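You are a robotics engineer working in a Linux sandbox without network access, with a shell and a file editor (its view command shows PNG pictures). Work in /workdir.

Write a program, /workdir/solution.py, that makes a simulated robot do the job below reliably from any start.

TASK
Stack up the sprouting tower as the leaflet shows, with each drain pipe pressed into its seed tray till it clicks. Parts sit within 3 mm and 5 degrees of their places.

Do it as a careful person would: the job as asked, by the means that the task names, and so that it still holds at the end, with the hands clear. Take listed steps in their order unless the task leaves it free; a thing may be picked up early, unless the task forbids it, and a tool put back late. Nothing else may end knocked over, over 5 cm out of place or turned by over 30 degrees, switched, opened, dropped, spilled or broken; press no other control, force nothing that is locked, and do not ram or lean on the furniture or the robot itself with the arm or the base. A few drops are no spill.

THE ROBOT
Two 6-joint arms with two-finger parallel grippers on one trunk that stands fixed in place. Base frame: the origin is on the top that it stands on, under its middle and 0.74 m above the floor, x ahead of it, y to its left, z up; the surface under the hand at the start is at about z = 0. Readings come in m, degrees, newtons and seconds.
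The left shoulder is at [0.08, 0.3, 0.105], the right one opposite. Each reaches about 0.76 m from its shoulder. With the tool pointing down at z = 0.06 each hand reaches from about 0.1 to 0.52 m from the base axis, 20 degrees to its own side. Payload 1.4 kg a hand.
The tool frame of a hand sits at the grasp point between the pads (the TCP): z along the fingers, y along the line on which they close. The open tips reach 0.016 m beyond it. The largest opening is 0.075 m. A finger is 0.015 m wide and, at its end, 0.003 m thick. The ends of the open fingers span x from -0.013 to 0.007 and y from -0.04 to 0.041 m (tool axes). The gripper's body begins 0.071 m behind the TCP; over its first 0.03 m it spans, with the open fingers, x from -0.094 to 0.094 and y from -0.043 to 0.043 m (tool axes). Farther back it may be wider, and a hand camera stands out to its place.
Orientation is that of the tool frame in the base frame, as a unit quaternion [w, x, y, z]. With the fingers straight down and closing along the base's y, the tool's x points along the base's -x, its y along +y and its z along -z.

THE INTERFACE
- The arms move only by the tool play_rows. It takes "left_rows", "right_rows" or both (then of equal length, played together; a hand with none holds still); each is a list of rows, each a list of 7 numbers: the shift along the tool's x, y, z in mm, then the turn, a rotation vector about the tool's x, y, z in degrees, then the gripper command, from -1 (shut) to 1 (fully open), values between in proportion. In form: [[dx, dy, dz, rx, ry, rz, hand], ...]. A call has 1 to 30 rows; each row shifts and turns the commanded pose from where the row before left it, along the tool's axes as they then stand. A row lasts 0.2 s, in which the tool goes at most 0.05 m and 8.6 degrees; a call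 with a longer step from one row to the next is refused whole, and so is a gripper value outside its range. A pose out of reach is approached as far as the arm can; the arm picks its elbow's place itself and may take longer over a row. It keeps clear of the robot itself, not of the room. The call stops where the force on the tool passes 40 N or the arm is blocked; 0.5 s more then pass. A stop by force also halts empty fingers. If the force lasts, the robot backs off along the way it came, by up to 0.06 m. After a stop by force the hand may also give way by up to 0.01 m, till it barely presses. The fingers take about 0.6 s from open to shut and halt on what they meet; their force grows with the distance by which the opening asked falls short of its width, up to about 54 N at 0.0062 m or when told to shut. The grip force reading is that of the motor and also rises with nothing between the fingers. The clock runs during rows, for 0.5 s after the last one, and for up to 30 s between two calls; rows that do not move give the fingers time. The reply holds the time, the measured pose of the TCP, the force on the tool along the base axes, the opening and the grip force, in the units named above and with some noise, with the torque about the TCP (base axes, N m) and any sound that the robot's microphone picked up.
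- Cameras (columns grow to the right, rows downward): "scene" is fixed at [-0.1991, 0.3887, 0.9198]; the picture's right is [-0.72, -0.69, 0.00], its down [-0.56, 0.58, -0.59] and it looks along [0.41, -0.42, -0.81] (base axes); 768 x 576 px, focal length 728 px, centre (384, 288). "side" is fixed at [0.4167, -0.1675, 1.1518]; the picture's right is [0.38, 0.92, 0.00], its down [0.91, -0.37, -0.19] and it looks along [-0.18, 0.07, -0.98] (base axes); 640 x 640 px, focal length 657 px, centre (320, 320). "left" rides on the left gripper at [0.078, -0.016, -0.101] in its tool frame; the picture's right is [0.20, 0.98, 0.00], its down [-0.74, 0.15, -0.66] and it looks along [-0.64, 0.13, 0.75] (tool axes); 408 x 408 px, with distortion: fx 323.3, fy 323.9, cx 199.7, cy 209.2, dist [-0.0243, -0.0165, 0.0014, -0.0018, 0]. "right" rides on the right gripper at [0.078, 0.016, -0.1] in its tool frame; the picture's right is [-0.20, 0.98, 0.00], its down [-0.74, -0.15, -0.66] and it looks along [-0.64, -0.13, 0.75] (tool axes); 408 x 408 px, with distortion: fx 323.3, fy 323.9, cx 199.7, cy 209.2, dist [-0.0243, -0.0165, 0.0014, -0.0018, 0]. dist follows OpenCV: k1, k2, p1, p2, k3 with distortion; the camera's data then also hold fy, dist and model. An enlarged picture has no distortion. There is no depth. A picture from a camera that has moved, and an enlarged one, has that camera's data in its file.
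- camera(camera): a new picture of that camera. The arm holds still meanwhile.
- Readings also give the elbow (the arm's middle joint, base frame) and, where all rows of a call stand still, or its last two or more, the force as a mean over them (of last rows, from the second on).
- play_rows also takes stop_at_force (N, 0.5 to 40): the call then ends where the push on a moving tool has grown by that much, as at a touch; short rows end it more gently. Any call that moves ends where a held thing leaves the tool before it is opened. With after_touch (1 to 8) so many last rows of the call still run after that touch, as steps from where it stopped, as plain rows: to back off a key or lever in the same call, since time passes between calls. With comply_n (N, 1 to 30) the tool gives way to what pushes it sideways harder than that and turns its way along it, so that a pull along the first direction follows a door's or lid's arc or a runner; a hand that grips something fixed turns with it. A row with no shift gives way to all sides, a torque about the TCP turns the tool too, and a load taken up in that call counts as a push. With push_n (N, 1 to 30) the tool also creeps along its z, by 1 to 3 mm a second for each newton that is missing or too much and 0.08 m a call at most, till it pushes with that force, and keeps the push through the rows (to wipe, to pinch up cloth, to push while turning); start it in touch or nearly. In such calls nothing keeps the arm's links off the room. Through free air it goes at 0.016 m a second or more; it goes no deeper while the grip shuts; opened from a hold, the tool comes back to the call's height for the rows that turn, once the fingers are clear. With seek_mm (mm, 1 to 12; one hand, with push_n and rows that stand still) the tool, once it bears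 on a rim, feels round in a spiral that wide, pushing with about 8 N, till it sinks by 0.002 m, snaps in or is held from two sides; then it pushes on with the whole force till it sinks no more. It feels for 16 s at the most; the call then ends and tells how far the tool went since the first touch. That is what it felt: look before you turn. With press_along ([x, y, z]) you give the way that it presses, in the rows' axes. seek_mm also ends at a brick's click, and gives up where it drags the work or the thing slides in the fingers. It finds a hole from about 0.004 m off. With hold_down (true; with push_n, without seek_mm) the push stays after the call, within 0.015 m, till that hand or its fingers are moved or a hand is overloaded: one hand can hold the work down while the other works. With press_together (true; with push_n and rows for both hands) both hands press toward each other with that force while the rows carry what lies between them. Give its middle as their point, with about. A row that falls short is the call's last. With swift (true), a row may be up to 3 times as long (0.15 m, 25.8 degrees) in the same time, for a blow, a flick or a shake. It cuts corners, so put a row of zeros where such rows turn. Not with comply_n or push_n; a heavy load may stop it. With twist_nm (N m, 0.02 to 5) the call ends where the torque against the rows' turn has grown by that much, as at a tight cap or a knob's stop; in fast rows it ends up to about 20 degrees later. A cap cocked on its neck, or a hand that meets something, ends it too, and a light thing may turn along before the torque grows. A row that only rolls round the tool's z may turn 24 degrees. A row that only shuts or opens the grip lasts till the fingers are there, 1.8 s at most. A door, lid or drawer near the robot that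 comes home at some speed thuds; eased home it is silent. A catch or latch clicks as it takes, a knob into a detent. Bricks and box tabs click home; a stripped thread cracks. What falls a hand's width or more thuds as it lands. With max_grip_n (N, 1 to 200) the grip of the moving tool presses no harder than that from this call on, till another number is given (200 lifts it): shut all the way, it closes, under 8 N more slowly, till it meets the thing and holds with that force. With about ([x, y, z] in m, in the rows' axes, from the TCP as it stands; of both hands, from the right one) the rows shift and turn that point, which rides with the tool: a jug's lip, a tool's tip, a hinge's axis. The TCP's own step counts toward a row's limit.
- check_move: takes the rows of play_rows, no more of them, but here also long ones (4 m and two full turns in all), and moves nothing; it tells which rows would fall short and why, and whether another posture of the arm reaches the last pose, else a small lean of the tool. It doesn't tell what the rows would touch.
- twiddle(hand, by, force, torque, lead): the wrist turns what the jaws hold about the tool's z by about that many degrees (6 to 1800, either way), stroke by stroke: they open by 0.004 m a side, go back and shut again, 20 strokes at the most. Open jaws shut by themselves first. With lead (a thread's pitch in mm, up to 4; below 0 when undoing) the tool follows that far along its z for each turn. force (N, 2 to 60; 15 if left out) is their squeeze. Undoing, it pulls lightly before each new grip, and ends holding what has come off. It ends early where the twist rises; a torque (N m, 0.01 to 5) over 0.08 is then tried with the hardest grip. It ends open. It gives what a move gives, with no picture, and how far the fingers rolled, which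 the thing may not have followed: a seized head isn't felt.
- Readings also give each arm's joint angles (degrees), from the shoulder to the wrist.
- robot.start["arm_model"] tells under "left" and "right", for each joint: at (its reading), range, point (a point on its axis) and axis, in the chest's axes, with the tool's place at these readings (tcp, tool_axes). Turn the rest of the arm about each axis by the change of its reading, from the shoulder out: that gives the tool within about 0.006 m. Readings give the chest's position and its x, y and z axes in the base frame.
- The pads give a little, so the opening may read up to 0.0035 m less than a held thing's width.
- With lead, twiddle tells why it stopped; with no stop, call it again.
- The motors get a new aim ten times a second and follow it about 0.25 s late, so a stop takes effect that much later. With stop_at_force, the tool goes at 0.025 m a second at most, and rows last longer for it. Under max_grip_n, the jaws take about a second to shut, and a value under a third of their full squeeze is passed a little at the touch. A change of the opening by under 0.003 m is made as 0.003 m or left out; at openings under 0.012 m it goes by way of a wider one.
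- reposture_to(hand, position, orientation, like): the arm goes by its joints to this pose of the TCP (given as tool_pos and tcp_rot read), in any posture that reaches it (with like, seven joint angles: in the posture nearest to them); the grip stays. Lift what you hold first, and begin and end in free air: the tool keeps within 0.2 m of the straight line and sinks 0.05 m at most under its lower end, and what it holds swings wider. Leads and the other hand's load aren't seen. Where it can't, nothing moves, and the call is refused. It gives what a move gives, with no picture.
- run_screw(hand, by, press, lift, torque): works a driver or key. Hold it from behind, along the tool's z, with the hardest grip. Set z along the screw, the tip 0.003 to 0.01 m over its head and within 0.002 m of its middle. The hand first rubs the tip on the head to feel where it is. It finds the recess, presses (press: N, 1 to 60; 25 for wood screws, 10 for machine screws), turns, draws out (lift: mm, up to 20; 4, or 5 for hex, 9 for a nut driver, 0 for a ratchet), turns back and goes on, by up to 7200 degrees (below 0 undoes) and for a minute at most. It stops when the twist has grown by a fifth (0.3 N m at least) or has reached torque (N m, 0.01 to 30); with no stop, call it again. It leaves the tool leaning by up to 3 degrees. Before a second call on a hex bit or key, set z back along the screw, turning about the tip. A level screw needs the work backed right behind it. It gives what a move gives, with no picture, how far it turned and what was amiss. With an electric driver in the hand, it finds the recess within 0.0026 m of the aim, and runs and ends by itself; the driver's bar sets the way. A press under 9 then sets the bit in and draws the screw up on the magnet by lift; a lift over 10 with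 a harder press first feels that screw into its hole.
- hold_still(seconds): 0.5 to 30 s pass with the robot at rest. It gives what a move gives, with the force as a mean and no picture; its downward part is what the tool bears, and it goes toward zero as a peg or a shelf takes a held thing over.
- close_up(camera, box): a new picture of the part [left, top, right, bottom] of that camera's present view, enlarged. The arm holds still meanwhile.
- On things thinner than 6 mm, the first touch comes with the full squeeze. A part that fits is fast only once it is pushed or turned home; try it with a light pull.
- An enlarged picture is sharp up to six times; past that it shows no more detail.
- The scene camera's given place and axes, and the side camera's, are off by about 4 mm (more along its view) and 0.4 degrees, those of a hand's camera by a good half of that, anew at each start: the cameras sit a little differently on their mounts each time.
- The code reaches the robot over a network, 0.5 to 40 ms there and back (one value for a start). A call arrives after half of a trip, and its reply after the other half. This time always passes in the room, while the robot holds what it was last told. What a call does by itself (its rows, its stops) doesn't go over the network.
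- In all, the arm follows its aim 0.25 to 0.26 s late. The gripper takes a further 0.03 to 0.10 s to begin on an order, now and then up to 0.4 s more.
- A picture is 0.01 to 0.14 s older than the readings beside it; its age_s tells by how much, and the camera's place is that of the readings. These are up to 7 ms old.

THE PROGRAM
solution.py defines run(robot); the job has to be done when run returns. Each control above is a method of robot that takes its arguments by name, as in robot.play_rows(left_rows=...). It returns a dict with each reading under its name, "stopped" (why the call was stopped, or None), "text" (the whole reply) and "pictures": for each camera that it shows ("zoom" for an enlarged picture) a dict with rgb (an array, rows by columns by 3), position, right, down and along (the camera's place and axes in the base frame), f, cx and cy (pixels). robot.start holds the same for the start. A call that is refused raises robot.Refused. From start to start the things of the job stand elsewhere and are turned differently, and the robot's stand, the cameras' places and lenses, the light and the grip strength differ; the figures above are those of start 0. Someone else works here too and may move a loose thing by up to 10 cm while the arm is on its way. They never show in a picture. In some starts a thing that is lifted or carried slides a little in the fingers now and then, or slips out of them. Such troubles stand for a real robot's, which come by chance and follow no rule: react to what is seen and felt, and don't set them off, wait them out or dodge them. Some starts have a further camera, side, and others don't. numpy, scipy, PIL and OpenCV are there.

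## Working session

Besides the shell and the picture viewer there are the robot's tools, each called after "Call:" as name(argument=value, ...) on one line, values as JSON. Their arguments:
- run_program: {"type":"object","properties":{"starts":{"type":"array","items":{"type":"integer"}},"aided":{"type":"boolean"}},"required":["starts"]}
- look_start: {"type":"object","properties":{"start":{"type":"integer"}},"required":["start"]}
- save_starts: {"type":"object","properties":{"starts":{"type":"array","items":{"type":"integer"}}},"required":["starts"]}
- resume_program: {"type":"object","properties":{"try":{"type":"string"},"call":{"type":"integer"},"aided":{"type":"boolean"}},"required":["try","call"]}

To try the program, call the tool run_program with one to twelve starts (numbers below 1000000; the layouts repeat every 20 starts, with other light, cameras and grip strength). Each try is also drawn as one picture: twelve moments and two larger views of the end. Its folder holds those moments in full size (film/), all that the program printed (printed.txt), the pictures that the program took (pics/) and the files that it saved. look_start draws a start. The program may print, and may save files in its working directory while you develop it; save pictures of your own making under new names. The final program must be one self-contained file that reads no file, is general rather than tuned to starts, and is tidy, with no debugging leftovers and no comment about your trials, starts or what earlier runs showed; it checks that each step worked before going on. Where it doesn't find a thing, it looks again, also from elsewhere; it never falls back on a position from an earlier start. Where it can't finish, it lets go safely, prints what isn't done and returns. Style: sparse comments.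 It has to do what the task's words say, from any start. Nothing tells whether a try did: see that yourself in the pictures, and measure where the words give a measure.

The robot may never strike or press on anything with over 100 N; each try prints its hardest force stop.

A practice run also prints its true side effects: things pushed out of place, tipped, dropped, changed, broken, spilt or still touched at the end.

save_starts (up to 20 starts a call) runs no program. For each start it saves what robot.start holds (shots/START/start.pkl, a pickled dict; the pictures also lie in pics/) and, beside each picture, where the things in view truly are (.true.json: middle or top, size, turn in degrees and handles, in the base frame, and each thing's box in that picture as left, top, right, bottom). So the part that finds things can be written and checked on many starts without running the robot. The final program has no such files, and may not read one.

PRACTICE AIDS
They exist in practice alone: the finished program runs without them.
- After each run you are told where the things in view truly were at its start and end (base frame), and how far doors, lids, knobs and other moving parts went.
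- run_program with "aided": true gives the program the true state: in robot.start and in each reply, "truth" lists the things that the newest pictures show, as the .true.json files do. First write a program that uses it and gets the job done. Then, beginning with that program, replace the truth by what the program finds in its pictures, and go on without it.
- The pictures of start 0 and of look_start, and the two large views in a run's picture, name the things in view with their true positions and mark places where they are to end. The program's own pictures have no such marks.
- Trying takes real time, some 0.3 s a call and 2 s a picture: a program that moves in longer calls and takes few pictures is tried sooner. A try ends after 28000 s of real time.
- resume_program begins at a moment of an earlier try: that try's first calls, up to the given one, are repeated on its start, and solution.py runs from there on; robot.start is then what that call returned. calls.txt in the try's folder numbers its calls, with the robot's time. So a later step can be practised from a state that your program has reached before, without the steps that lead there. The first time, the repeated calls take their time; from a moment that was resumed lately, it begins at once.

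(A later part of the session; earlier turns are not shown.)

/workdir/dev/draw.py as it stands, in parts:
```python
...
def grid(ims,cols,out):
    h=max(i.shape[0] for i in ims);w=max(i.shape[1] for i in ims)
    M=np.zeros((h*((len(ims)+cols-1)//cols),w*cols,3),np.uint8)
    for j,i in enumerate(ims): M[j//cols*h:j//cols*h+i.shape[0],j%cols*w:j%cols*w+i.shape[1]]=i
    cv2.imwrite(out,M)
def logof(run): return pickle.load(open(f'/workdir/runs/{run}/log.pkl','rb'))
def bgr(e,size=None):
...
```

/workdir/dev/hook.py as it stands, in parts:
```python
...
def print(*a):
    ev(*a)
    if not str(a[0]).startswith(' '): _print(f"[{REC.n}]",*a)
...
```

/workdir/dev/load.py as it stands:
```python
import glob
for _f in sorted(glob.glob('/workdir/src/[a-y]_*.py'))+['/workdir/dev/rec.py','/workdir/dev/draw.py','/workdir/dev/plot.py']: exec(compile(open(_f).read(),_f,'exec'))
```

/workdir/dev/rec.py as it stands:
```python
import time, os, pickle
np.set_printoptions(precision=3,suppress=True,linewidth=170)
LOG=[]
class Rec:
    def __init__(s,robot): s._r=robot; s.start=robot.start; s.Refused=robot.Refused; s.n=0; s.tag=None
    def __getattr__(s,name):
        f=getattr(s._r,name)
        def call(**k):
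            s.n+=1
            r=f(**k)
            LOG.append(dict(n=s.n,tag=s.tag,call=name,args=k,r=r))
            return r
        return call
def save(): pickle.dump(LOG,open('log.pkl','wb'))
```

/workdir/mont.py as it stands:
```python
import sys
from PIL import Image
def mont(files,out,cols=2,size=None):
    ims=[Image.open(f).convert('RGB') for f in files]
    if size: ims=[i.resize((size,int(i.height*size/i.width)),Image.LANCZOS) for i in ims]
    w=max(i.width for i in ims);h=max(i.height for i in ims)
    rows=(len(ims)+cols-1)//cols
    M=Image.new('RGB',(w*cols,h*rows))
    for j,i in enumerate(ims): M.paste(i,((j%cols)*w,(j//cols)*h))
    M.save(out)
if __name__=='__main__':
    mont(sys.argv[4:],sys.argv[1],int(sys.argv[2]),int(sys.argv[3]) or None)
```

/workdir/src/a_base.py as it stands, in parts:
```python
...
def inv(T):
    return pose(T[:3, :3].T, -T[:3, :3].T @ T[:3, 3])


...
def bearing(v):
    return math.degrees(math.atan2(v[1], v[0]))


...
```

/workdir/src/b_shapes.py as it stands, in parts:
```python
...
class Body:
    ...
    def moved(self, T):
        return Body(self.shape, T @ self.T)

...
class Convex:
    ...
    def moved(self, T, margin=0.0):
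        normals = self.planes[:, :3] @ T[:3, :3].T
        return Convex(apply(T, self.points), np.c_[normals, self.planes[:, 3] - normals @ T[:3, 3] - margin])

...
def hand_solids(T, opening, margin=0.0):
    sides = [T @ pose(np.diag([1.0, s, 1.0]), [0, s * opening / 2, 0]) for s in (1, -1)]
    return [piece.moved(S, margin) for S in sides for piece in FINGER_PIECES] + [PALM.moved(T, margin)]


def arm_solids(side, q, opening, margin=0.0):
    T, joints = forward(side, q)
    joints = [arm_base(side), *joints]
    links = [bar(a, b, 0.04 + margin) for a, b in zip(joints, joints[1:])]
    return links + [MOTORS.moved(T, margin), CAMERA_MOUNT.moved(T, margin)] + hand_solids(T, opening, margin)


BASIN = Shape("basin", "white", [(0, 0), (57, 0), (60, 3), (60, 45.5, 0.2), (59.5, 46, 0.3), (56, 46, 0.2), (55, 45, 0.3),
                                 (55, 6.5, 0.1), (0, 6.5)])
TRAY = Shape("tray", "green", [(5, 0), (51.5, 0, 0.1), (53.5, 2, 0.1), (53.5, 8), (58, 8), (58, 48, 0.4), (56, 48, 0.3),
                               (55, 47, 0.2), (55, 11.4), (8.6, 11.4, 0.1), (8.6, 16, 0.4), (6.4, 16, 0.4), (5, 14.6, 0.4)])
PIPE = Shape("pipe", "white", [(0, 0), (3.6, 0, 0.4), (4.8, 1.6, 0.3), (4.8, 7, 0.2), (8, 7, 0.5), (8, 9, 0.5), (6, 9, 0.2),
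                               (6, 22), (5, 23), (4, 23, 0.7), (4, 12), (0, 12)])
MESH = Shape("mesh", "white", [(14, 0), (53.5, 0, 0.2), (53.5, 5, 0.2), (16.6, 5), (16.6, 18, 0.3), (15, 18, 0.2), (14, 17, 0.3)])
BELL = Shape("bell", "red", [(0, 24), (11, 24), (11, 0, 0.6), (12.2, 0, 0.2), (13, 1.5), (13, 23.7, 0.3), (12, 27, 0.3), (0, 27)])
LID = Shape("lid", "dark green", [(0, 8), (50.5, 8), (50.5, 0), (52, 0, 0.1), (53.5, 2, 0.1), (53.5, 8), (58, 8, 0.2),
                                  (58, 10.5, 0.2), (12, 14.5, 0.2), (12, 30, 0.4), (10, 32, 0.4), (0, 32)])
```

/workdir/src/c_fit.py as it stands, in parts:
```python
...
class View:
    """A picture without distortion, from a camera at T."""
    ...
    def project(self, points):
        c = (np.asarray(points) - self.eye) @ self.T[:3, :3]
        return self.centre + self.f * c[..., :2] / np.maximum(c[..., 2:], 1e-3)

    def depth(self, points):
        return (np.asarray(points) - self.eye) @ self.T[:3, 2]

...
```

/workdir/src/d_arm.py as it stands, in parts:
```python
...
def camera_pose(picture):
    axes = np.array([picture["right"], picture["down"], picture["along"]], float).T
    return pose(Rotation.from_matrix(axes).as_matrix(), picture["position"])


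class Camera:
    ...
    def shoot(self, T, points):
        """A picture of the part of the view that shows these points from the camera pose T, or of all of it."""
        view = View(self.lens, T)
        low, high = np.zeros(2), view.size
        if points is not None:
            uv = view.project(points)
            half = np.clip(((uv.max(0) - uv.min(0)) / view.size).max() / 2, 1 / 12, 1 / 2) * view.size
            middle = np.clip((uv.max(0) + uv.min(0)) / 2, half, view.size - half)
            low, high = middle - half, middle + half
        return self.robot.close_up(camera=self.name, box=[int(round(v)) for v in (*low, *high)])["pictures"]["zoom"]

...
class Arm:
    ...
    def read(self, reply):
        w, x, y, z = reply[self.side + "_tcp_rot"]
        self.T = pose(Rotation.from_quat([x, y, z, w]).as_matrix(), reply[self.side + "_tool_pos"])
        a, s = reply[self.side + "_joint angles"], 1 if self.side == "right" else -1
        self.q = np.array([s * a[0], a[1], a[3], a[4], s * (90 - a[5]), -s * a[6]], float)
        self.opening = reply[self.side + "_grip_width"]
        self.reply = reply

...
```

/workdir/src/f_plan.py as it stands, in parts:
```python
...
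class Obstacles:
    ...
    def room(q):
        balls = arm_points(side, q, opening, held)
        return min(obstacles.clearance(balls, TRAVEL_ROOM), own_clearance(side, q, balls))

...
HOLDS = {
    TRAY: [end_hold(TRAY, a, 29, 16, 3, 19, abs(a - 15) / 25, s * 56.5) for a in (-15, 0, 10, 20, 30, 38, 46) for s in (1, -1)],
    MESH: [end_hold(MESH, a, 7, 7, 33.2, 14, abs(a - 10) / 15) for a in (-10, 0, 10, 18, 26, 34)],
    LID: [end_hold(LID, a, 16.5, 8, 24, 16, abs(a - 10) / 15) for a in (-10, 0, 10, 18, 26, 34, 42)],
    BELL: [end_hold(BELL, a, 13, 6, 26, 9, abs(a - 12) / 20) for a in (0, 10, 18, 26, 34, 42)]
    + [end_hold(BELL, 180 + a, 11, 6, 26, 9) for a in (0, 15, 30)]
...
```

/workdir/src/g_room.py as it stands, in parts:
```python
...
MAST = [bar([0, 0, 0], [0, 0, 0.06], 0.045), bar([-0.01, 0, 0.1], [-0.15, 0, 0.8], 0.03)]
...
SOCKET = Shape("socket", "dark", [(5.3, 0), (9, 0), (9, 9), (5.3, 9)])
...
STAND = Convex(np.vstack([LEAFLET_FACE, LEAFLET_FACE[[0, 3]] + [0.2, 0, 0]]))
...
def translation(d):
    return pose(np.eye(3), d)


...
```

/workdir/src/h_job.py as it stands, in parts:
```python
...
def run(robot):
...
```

```bash
cd /workdir && cat > dev/run.py <<'E'
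exec(open('/workdir/dev/load.py').read())
import json,re,sys
from PIL import Image
SHAPES={s.name:s for s in (BASIN,TRAY,PIPE,MESH,BELL,LID,SOCKET)}
class FakeRobot:
    Refused=RuntimeError
class U(pickle.Unpickler):
    def persistent_load(s,p):
        return FakeRobot() if p[0]=='robot' else SHAPES[p[1]] if p[0]=='shape' else globals()[p[1]] if p[0]=='class' else HOLDS[SHAPES[p[1]]][p[2]]
class Run:
    def __init__(s,name):
        s.dir=glob.glob(f'/workdir/runs/{name}')[0]
        calls=[int(l.split()[0]) for l in open(s.dir+'/calls.txt') if 'close_up' in l]
        files=sorted(glob.glob(s.dir+'/pics/*_zoom.png'),key=lambda f:int(os.path.basename(f).split('_')[0]))
        s.file=dict(zip(calls[len(calls)-len(files):],files))
        s.log=pickle.load(open(s.dir+'/log.pkl','rb'))
        if os.path.exists(s.dir+'/fits.pkl'): s.views,s.fits=U(open(s.dir+'/fits.pkl','rb')).load()
    def state(s,n): return U(open(f'{s.dir}/state/{n}.pkl','rb')).load()
    def pic(s,n):
        p=json.load(open(s.file[n][:-3]+'json'));p['rgb']=np.array(Image.open(s.file[n]).convert('RGB'));return p
    def reply(s,n): return [e for e in s.log if e['n']<=n][-1]['r']
    def view(s,n):
        T,hiders=s.views[n];return View(s.pic(n),T,hiders)
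    def hand_view(s,n,arm,blind=None):
        p=s.pic(n);arm.read(s.reply(n));arm.T=camera_pose(p)@inv(arm.given_mount)
        return View(p,arm.T@arm.mount,hand_solids(arm.T,arm.opening,arm.blind if blind is None else blind))
def wire(view,solids,im,scale=2,col=(0,255,255)):
    for c in solids:
        uv=view.project(c.points[view.depth(c.points)>0.02])*scale
        if len(uv)>2: cv2.polylines(im,[cv2.convexHull(np.clip(uv,-9000,9000).astype(np.int32))],True,col,1,cv2.LINE_AA)
    return im
def bright(view,g=0.6):
    return cv2.resize((255*(view.rgb[:,:,::-1]/255)**g).astype(np.uint8),None,fx=2,fy=2,interpolation=cv2.INTER_CUBIC)
E
cat > /tmp/a.py <<'E'
exec(open('/workdir/dev/run.py').read())
R=Run('008_start26');job=R.state(227);arm=job.right
print(arm.mount[:3,3]-arm.given_mount[:3,3],arm.blind,job.left.blind, arm.held.origin,arm.held.axis, arm.hold.body.origin,arm.hold.body.axis)
ims=[]
for n in (224,227,233,263):
    v=R.hand_view(n,arm,0);ims.append(wire(v,v.hiders,bright(v)))
grid(ims,2,'/tmp/m.png')
E
python3 /tmp/a.py
```

```text
[ 0.003 -0.002 -0.   ] 0.0015 0.0015 [ 0.002 -0.001  0.029] [-0.221  0.024 -0.975] [0.003 0.    0.029] [-0.191  0.    -0.982]
```

View /tmp/m.png

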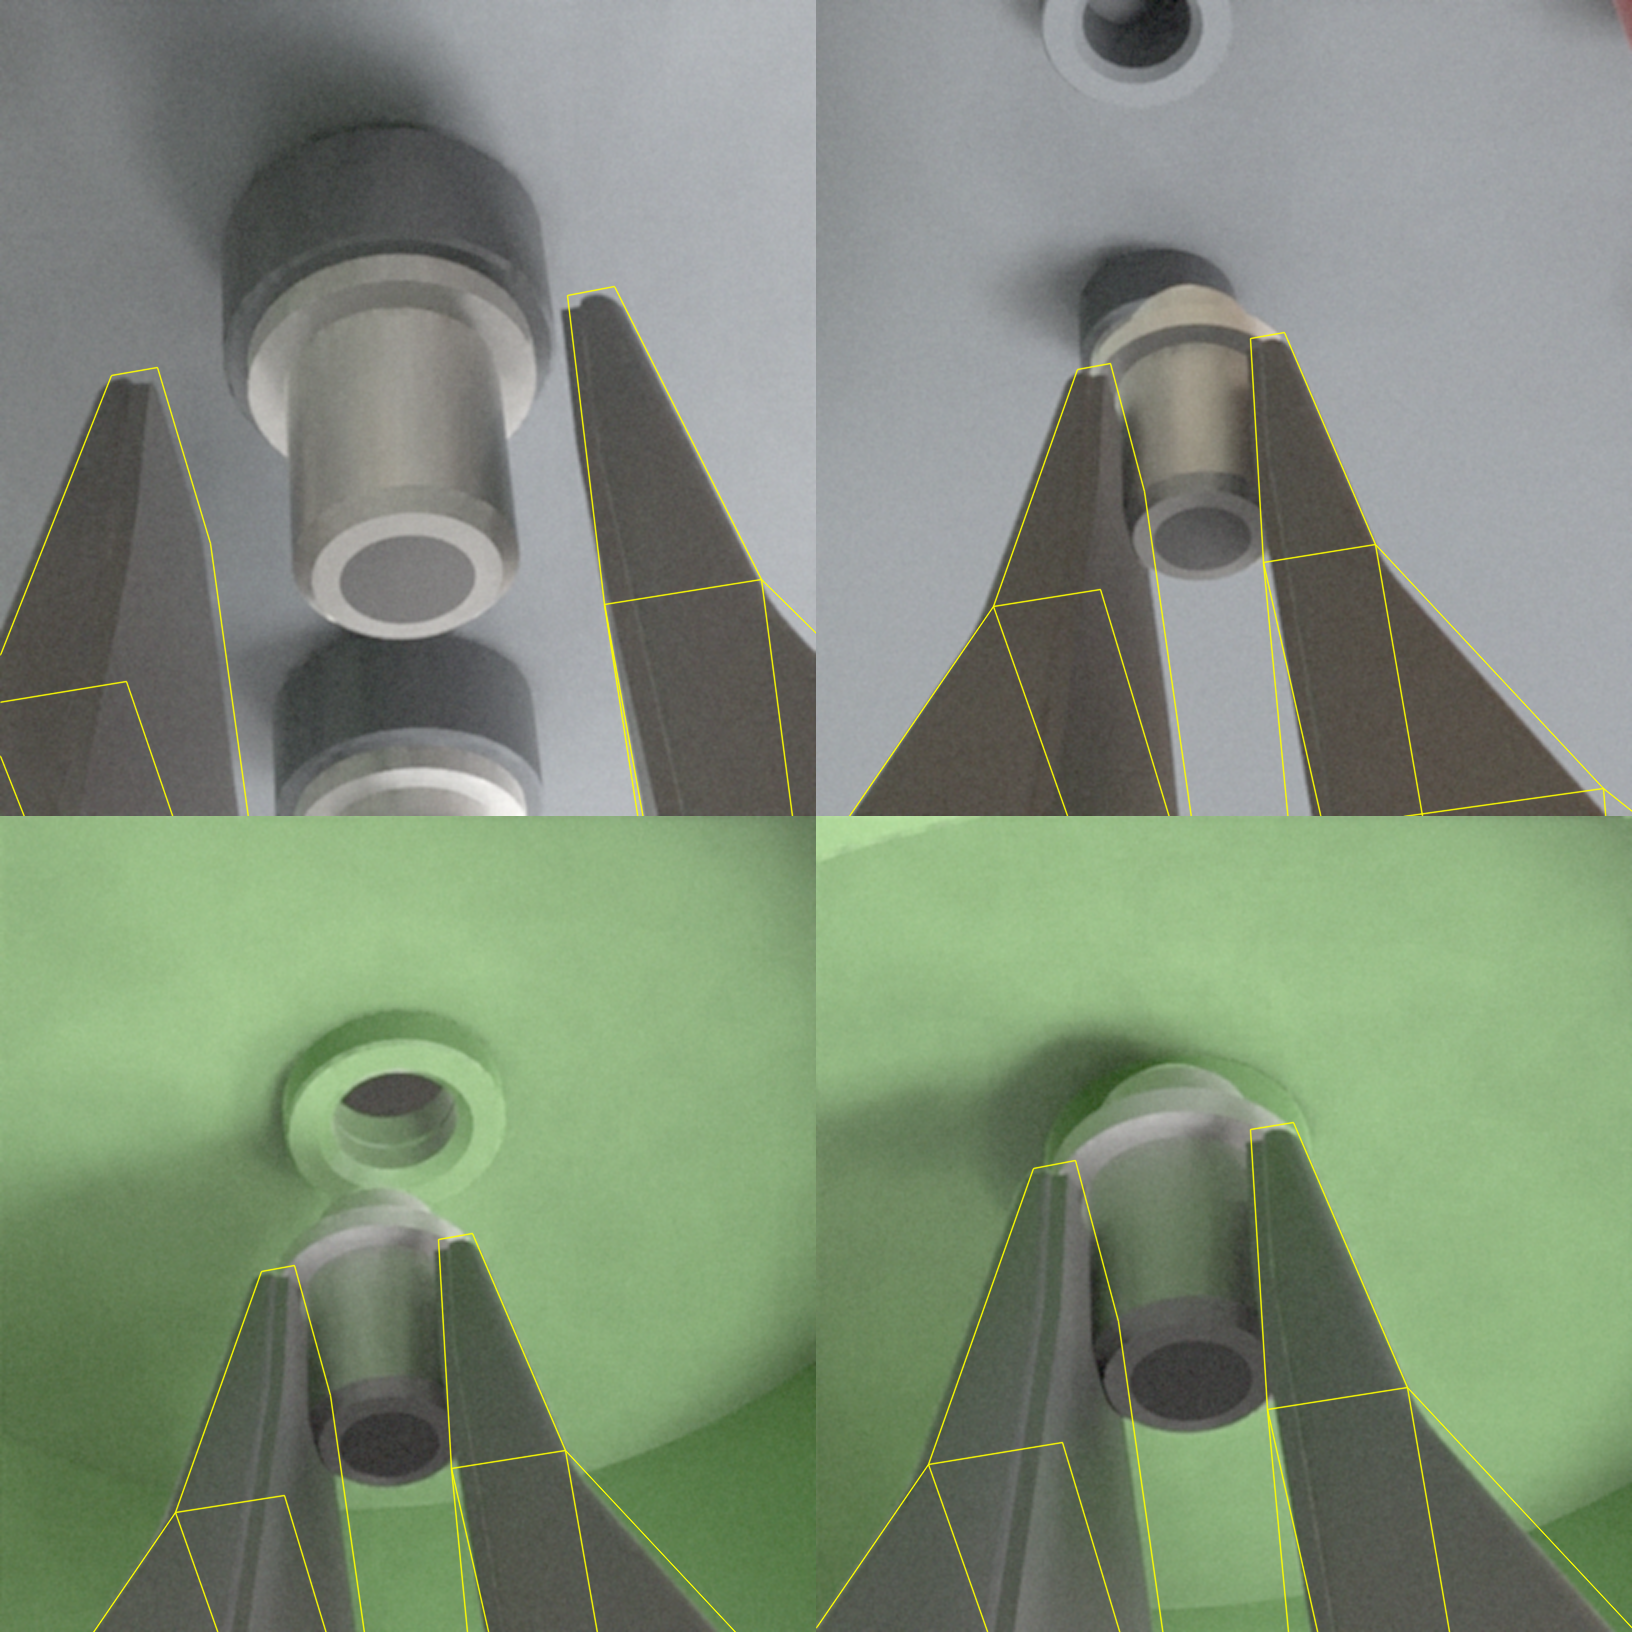

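```bash
cd /workdir && grep MAP runs/008_start26/events.txt | head -1 | cut -c1-900; grep MAP runs/008_start20/events.txt | head -1| cut -c1-900; cd runs/008_start26/fit && python3 /workdir/mont.py /tmp/m.png 8 200 002[5-8]_tray.jpg 0029_mesh.jpg 003[0-4]_mesh.jpg 003[5-7]_bell.jpg 003[89]_pipe.jpg 004[0-3]_pipe.jpg 0046_tray.jpg 004[7-9]_mesh.jpg 005[01]_mesh.jpg 005[2-7]_pipe.jpg 011[01]_bell.jpg 011[2-7]_pipe.jpg 012[4-9]_pipe.jpg
```

```text
[129 93s] MAP (lid@[ 0.275 -0.351  0.024]/0,99 mesh@[ 0.468 -0.468  0.017]/0,-49 mesh@[ 0.273 -0.527  0.016]/7,-83 tray@[0.29  0.219 0.032]/0,-172 tray@[0.395 0.044 0.029]/4,-33 bell@[0.233 0.086 0.022]/3,138 bell@[0.231 0.008 0.022]/3,-3 bell@[0.218 0.094 0.022]/2,-13 tray@[0.489 0.217 0.033]/6,33 pipe@[ 0.344 -0.016  0.015]/99,28 pipe@[0.316 0.034 0.02 ]/3,-38 pipe@[0.316 0.079 0.02 ]/3,-38 mesh@[ 0.429 -0.311  0.018]/0,-45) TOWER (basin@[ 0.288 -0.134  0.023]/0,0) 1 offsets [ 0.005  0.02  -0.   ] [ 0.008  0.006 -0.   ]
[69 54s] MAP (tray@[0.369 0.045 0.033]/1,-10 lid@[ 0.228 -0.299  0.024]/1,-10 mesh@[ 0.369 -0.298  0.018]/1,-27 mesh@[ 0.364 -0.484  0.018]/1,-32 bell@[0.198 0.074 0.021]/0,39 bell@[0.175 0.123 0.021]/0,10 pipe@[0.34  0.152 0.015]/99,-105 pipe@[0.195 0.029 0.016]/99,22 pipe@[0.289 0.016 0.016]/99,23 tray@[0.435 0.251 0.032]/5,45 mesh@[ 0.155 -0.478  0.016]/8,-178 tray@[0.229 0.261 0.031]/8,90 bell@[0.417 0.137 0.024]/12,-101) TOWER (basin@[ 0.238 -0.13   0.034]/0,0) 1 offsets [0. 0. 0.] [0. 0. 0.]
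```

View /tmp/m.png

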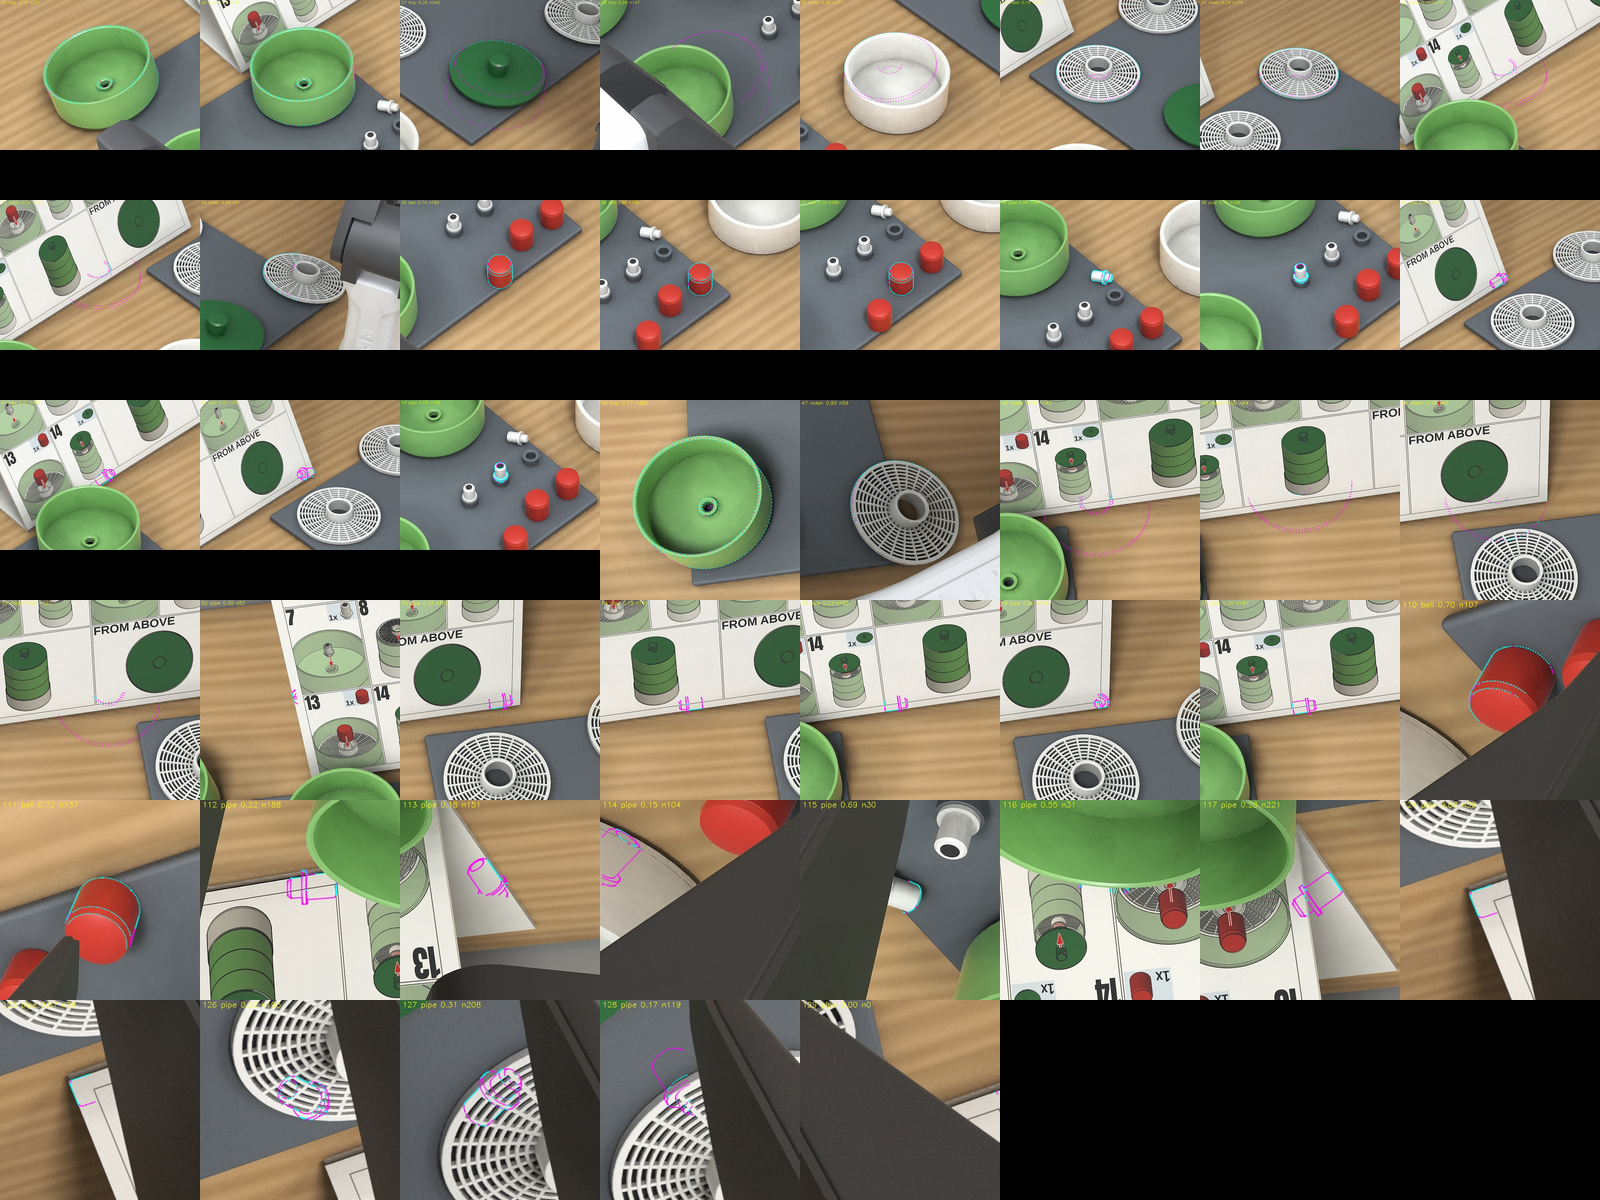

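```bash
cd /workdir && cat > /tmp/a.py <<'E'
exec(open('/workdir/dev/run.py').read())
ims=[]
for name,n0,ns in (('008_start26',129,(24,45)),('008_start20',69,None)):
  R=Run(name);job=R.state(n0)
  print({k:(T[:3,3],round(bearing(T[:3,0])),round(q,2)) for k,(T,q) in job.room.plates.items()},job.cameras[1].offset)
  if ns is None:
    ns=[n for n in R.file if R.pic(n)['f']<800 and R.pic(n)['position'][2]>0.8]; ns=[ns[2],ns[4]]
  for n,cam in zip(ns,job.cameras):
    v=View(R.pic(n),cam.T)
    for a in job.arms: a.read(R.reply(n))
    im=np.ascontiguousarray(v.rgb[:,:,::-1]).astype(np.uint8)
    wire(v,[s.moved(translation(cam.offset)) for s in [STAND.moved(job.room.plates['leaflet'][0])]+job.room.supports[1:]],im,1,(0,0,255))
    wire(v,[s for a in job.arms for s in arm_solids(a.side,a.q,a.opening,0.008)]+MAST,im,1)
    ims.append(im)
grid(ims,2,'/tmp/m.png')
E
python3 /tmp/a.py
```

```text
{'leaflet': (array([ 0.512, -0.145,  0.   ]), 1, np.float32(0.5)), 'tray board': (array([0.358, 0.107, 0.   ]), -1, np.float32(0.35)), 'mesh board': (array([ 0.354, -0.38 ,  0.   ]), -1, np.float32(0.45))} [ 0.006  0.007 -0.   ]
{'leaflet': (array([ 0.439, -0.127,  0.   ]), 0, np.float32(0.35)), 'tray board': (array([0.296, 0.118, 0.   ]), 1, np.float32(0.36)), 'mesh board': (array([ 0.296, -0.366,  0.   ]), 0, np.float32(0.48))} [ 0.018 -0.006 -0.   ]Traceback (most recent call last):
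  File "/tmp/a.py", line 7, in <module>
    ns=[n for n in R.file if R.pic(n)['f']<800 and R.pic(n)['position'][2]>0.8]; ns=[ns[2],ns[4]]
                                                                                     ~~^^^
IndexError: list index out of range
```

View /tmp/m.png

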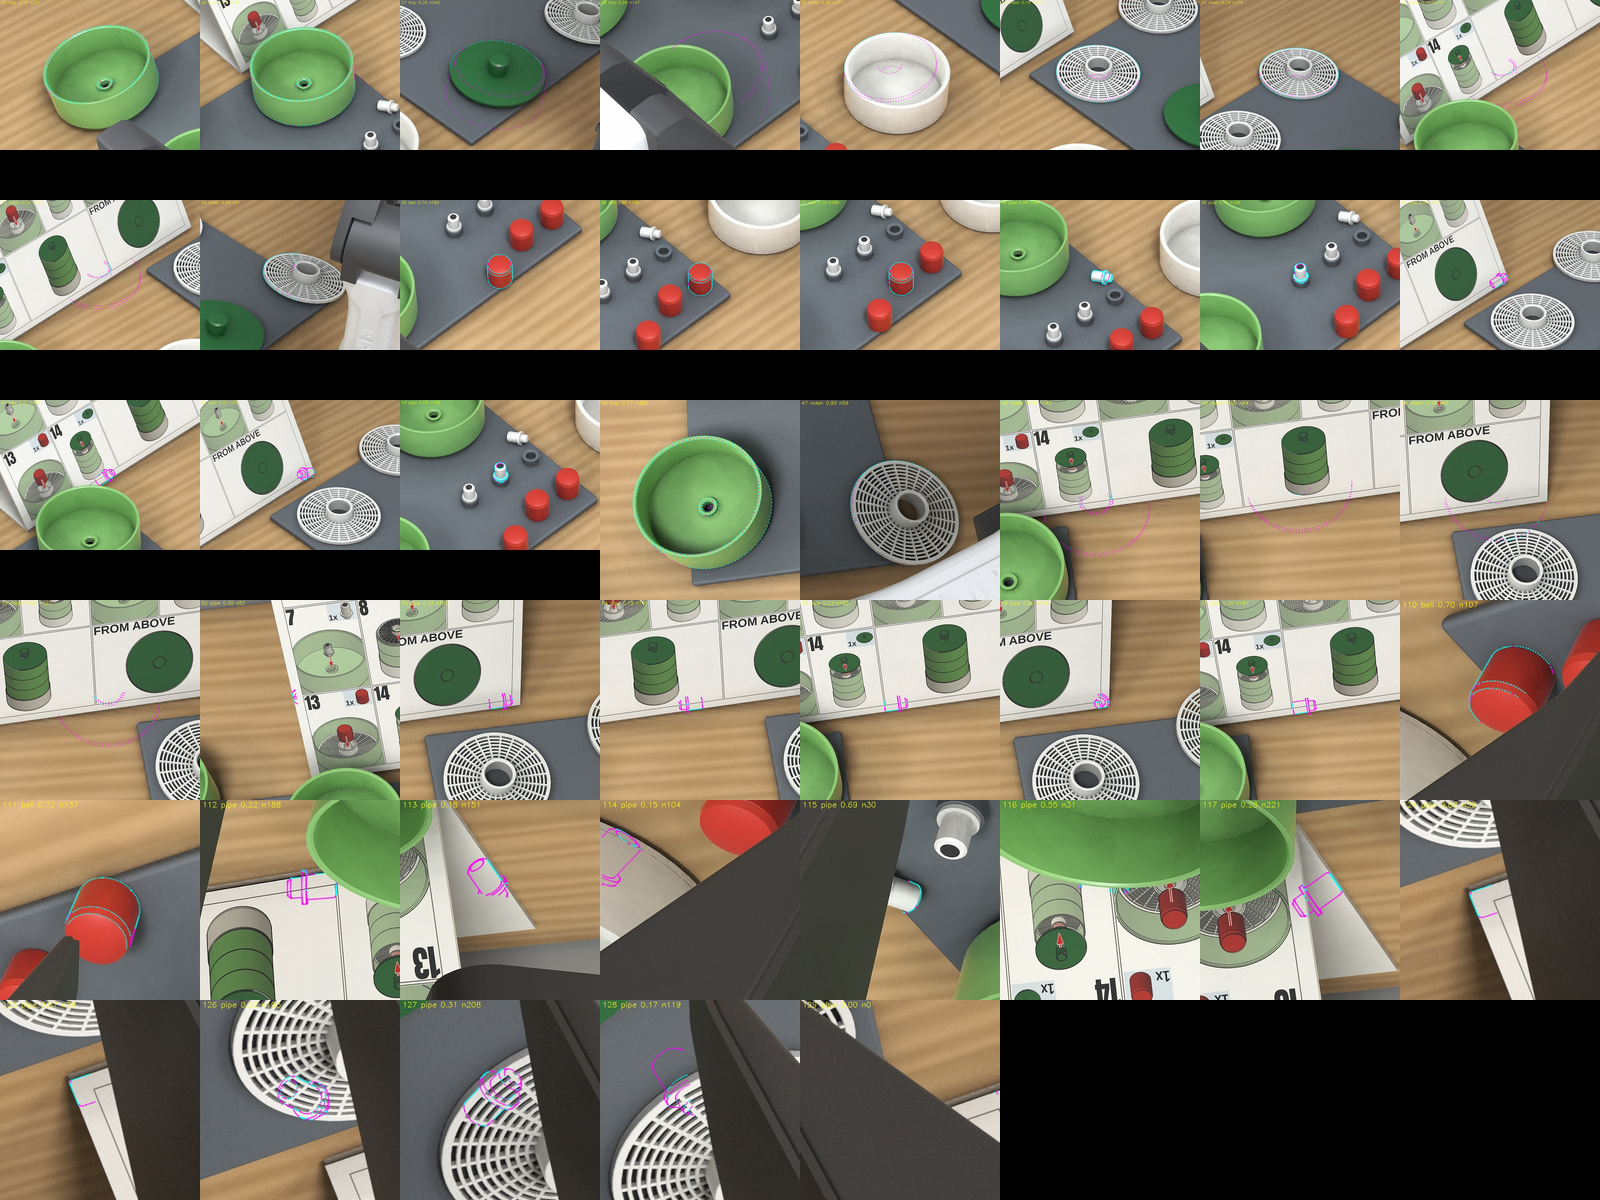

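```bash
cd /workdir && sed -i "s/ns=\[ns\[2\],ns\[4\]\]/print(ns); ns=[ns[2],ns[4]]/; s/R.pic(n)\['f'\]<800/R.pic(n)['f']<900/" /tmp/a.py && python3 /tmp/a.py && echo ok
```

```text
{'leaflet': (array([ 0.512, -0.145,  0.   ]), 1, np.float32(0.5)), 'tray board': (array([0.358, 0.107, 0.   ]), -1, np.float32(0.35)), 'mesh board': (array([ 0.354, -0.38 ,  0.   ]), -1, np.float32(0.45))} [ 0.006  0.007 -0.   ]
{'leaflet': (array([ 0.439, -0.127,  0.   ]), 0, np.float32(0.35)), 'tray board': (array([0.296, 0.118, 0.   ]), 1, np.float32(0.36)), 'mesh board': (array([ 0.296, -0.366,  0.   ]), 0, np.float32(0.48))} [ 0.018 -0.006 -0.   ]
[50, 51]Traceback (most recent call last):
  File "/tmp/a.py", line 7, in <module>
    ns=[n for n in R.file if R.pic(n)['f']<900 and R.pic(n)['position'][2]>0.8]; print(ns); ns=[ns[2],ns[4]]
                                                                                                ~~^^^
IndexError: list index out of range
```

```bash
cd /workdir && python3 - <<'E'
exec(open('/workdir/dev/run.py').read())
R=Run('008_start20')
print(len(R.file),len([l for l in open(R.dir+'/calls.txt') if 'close_up' in l]),len(glob.glob(R.dir+'/pics/*zoom.png')))
print([(n,round(R.pic(n)['f']),round(R.pic(n)['position'][2],1)) for n in list(R.file)[:50]])
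print([ (k,v['f']) for k,v in pickle.load(open('shots/0/start.pkl','rb'))['pictures'].items()])
print(json.load(open(R.dir+'/pics/000_scene.json')))
E
```

```text
84 84 84
[(1, 791, 0.7), (4, 1912, 0.3), (5, 1919, 0.3), (7, 1912, 0.3), (8, 1919, 0.3), (10, 1912, 0.3), (11, 1919, 0.3), (13, 1912, 0.3), (14, 1919, 0.3), (16, 1919, 0.3), (21, 1905, 0.3), (22, 1924, 0.3), (24, 1905, 0.3), (25, 1924, 0.3), (27, 1905, 0.3), (29, 1905, 0.3), (31, 791, 0.7), (32, 791, 0.7), (33, 4220, 0.7), (34, 4604, 0.7), (35, 4748, 0.7), (36, 4748, 0.7), (37, 4748, 0.7), (38, 4748, 0.7), (39, 4748, 0.7), (40, 4748, 0.7), (41, 4748, 0.7), (42, 4748, 0.7), (43, 4748, 0.7), (44, 4748, 0.7), (45, 4748, 0.7), (46, 4748, 0.7), (47, 4748, 0.7), (48, 4748, 0.7), (49, 4748, 0.7), (50, 643, 1.2), (51, 643, 1.2), (52, 3844, 1.2), (53, 3844, 1.2), (54, 3881, 1.2), (55, 3844, 1.2), (56, 3844, 1.2), (57, 791, 0.7), (58, 4748, 0.7), (59, 4748, 0.7), (60, 4748, 0.7), (61, 4748, 0.7), (62, 4748, 0.7), (63, 4748, 0.7), (64, 4748, 0.7)]
[('scene', 728.1), ('right', 323.3), ('left', 323.3), ('side', 656.6)]
{'position': [-0.3592, 0.4885, 0.7003], 'right': [-0.6478, -0.7618, 0.0], 'down': [-0.4536, 0.3857, -0.8034], 'along': [0.612, -0.5204, -0.5955], 'f': 791.3, 'cx': 384.0, 'cy': 288.0, 'age_s': 0.084}
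```

```bash
cd /workdir && sed -i "s/\['position'\]\[2\]>0.8/['position'][2]>0.6/" /tmp/a.py && python3 /tmp/a.py && echo ok
```

```text
{'leaflet': (array([ 0.512, -0.145,  0.   ]), 1, np.float32(0.5)), 'tray board': (array([0.358, 0.107, 0.   ]), -1, np.float32(0.35)), 'mesh board': (array([ 0.354, -0.38 ,  0.   ]), -1, np.float32(0.45))} [ 0.006  0.007 -0.   ]
{'leaflet': (array([ 0.439, -0.127,  0.   ]), 0, np.float32(0.35)), 'tray board': (array([0.296, 0.118, 0.   ]), 1, np.float32(0.36)), 'mesh board': (array([ 0.296, -0.366,  0.   ]), 0, np.float32(0.48))} [ 0.018 -0.006 -0.   ]
[1, 31, 32, 50, 51, 57, 70]
ok
```

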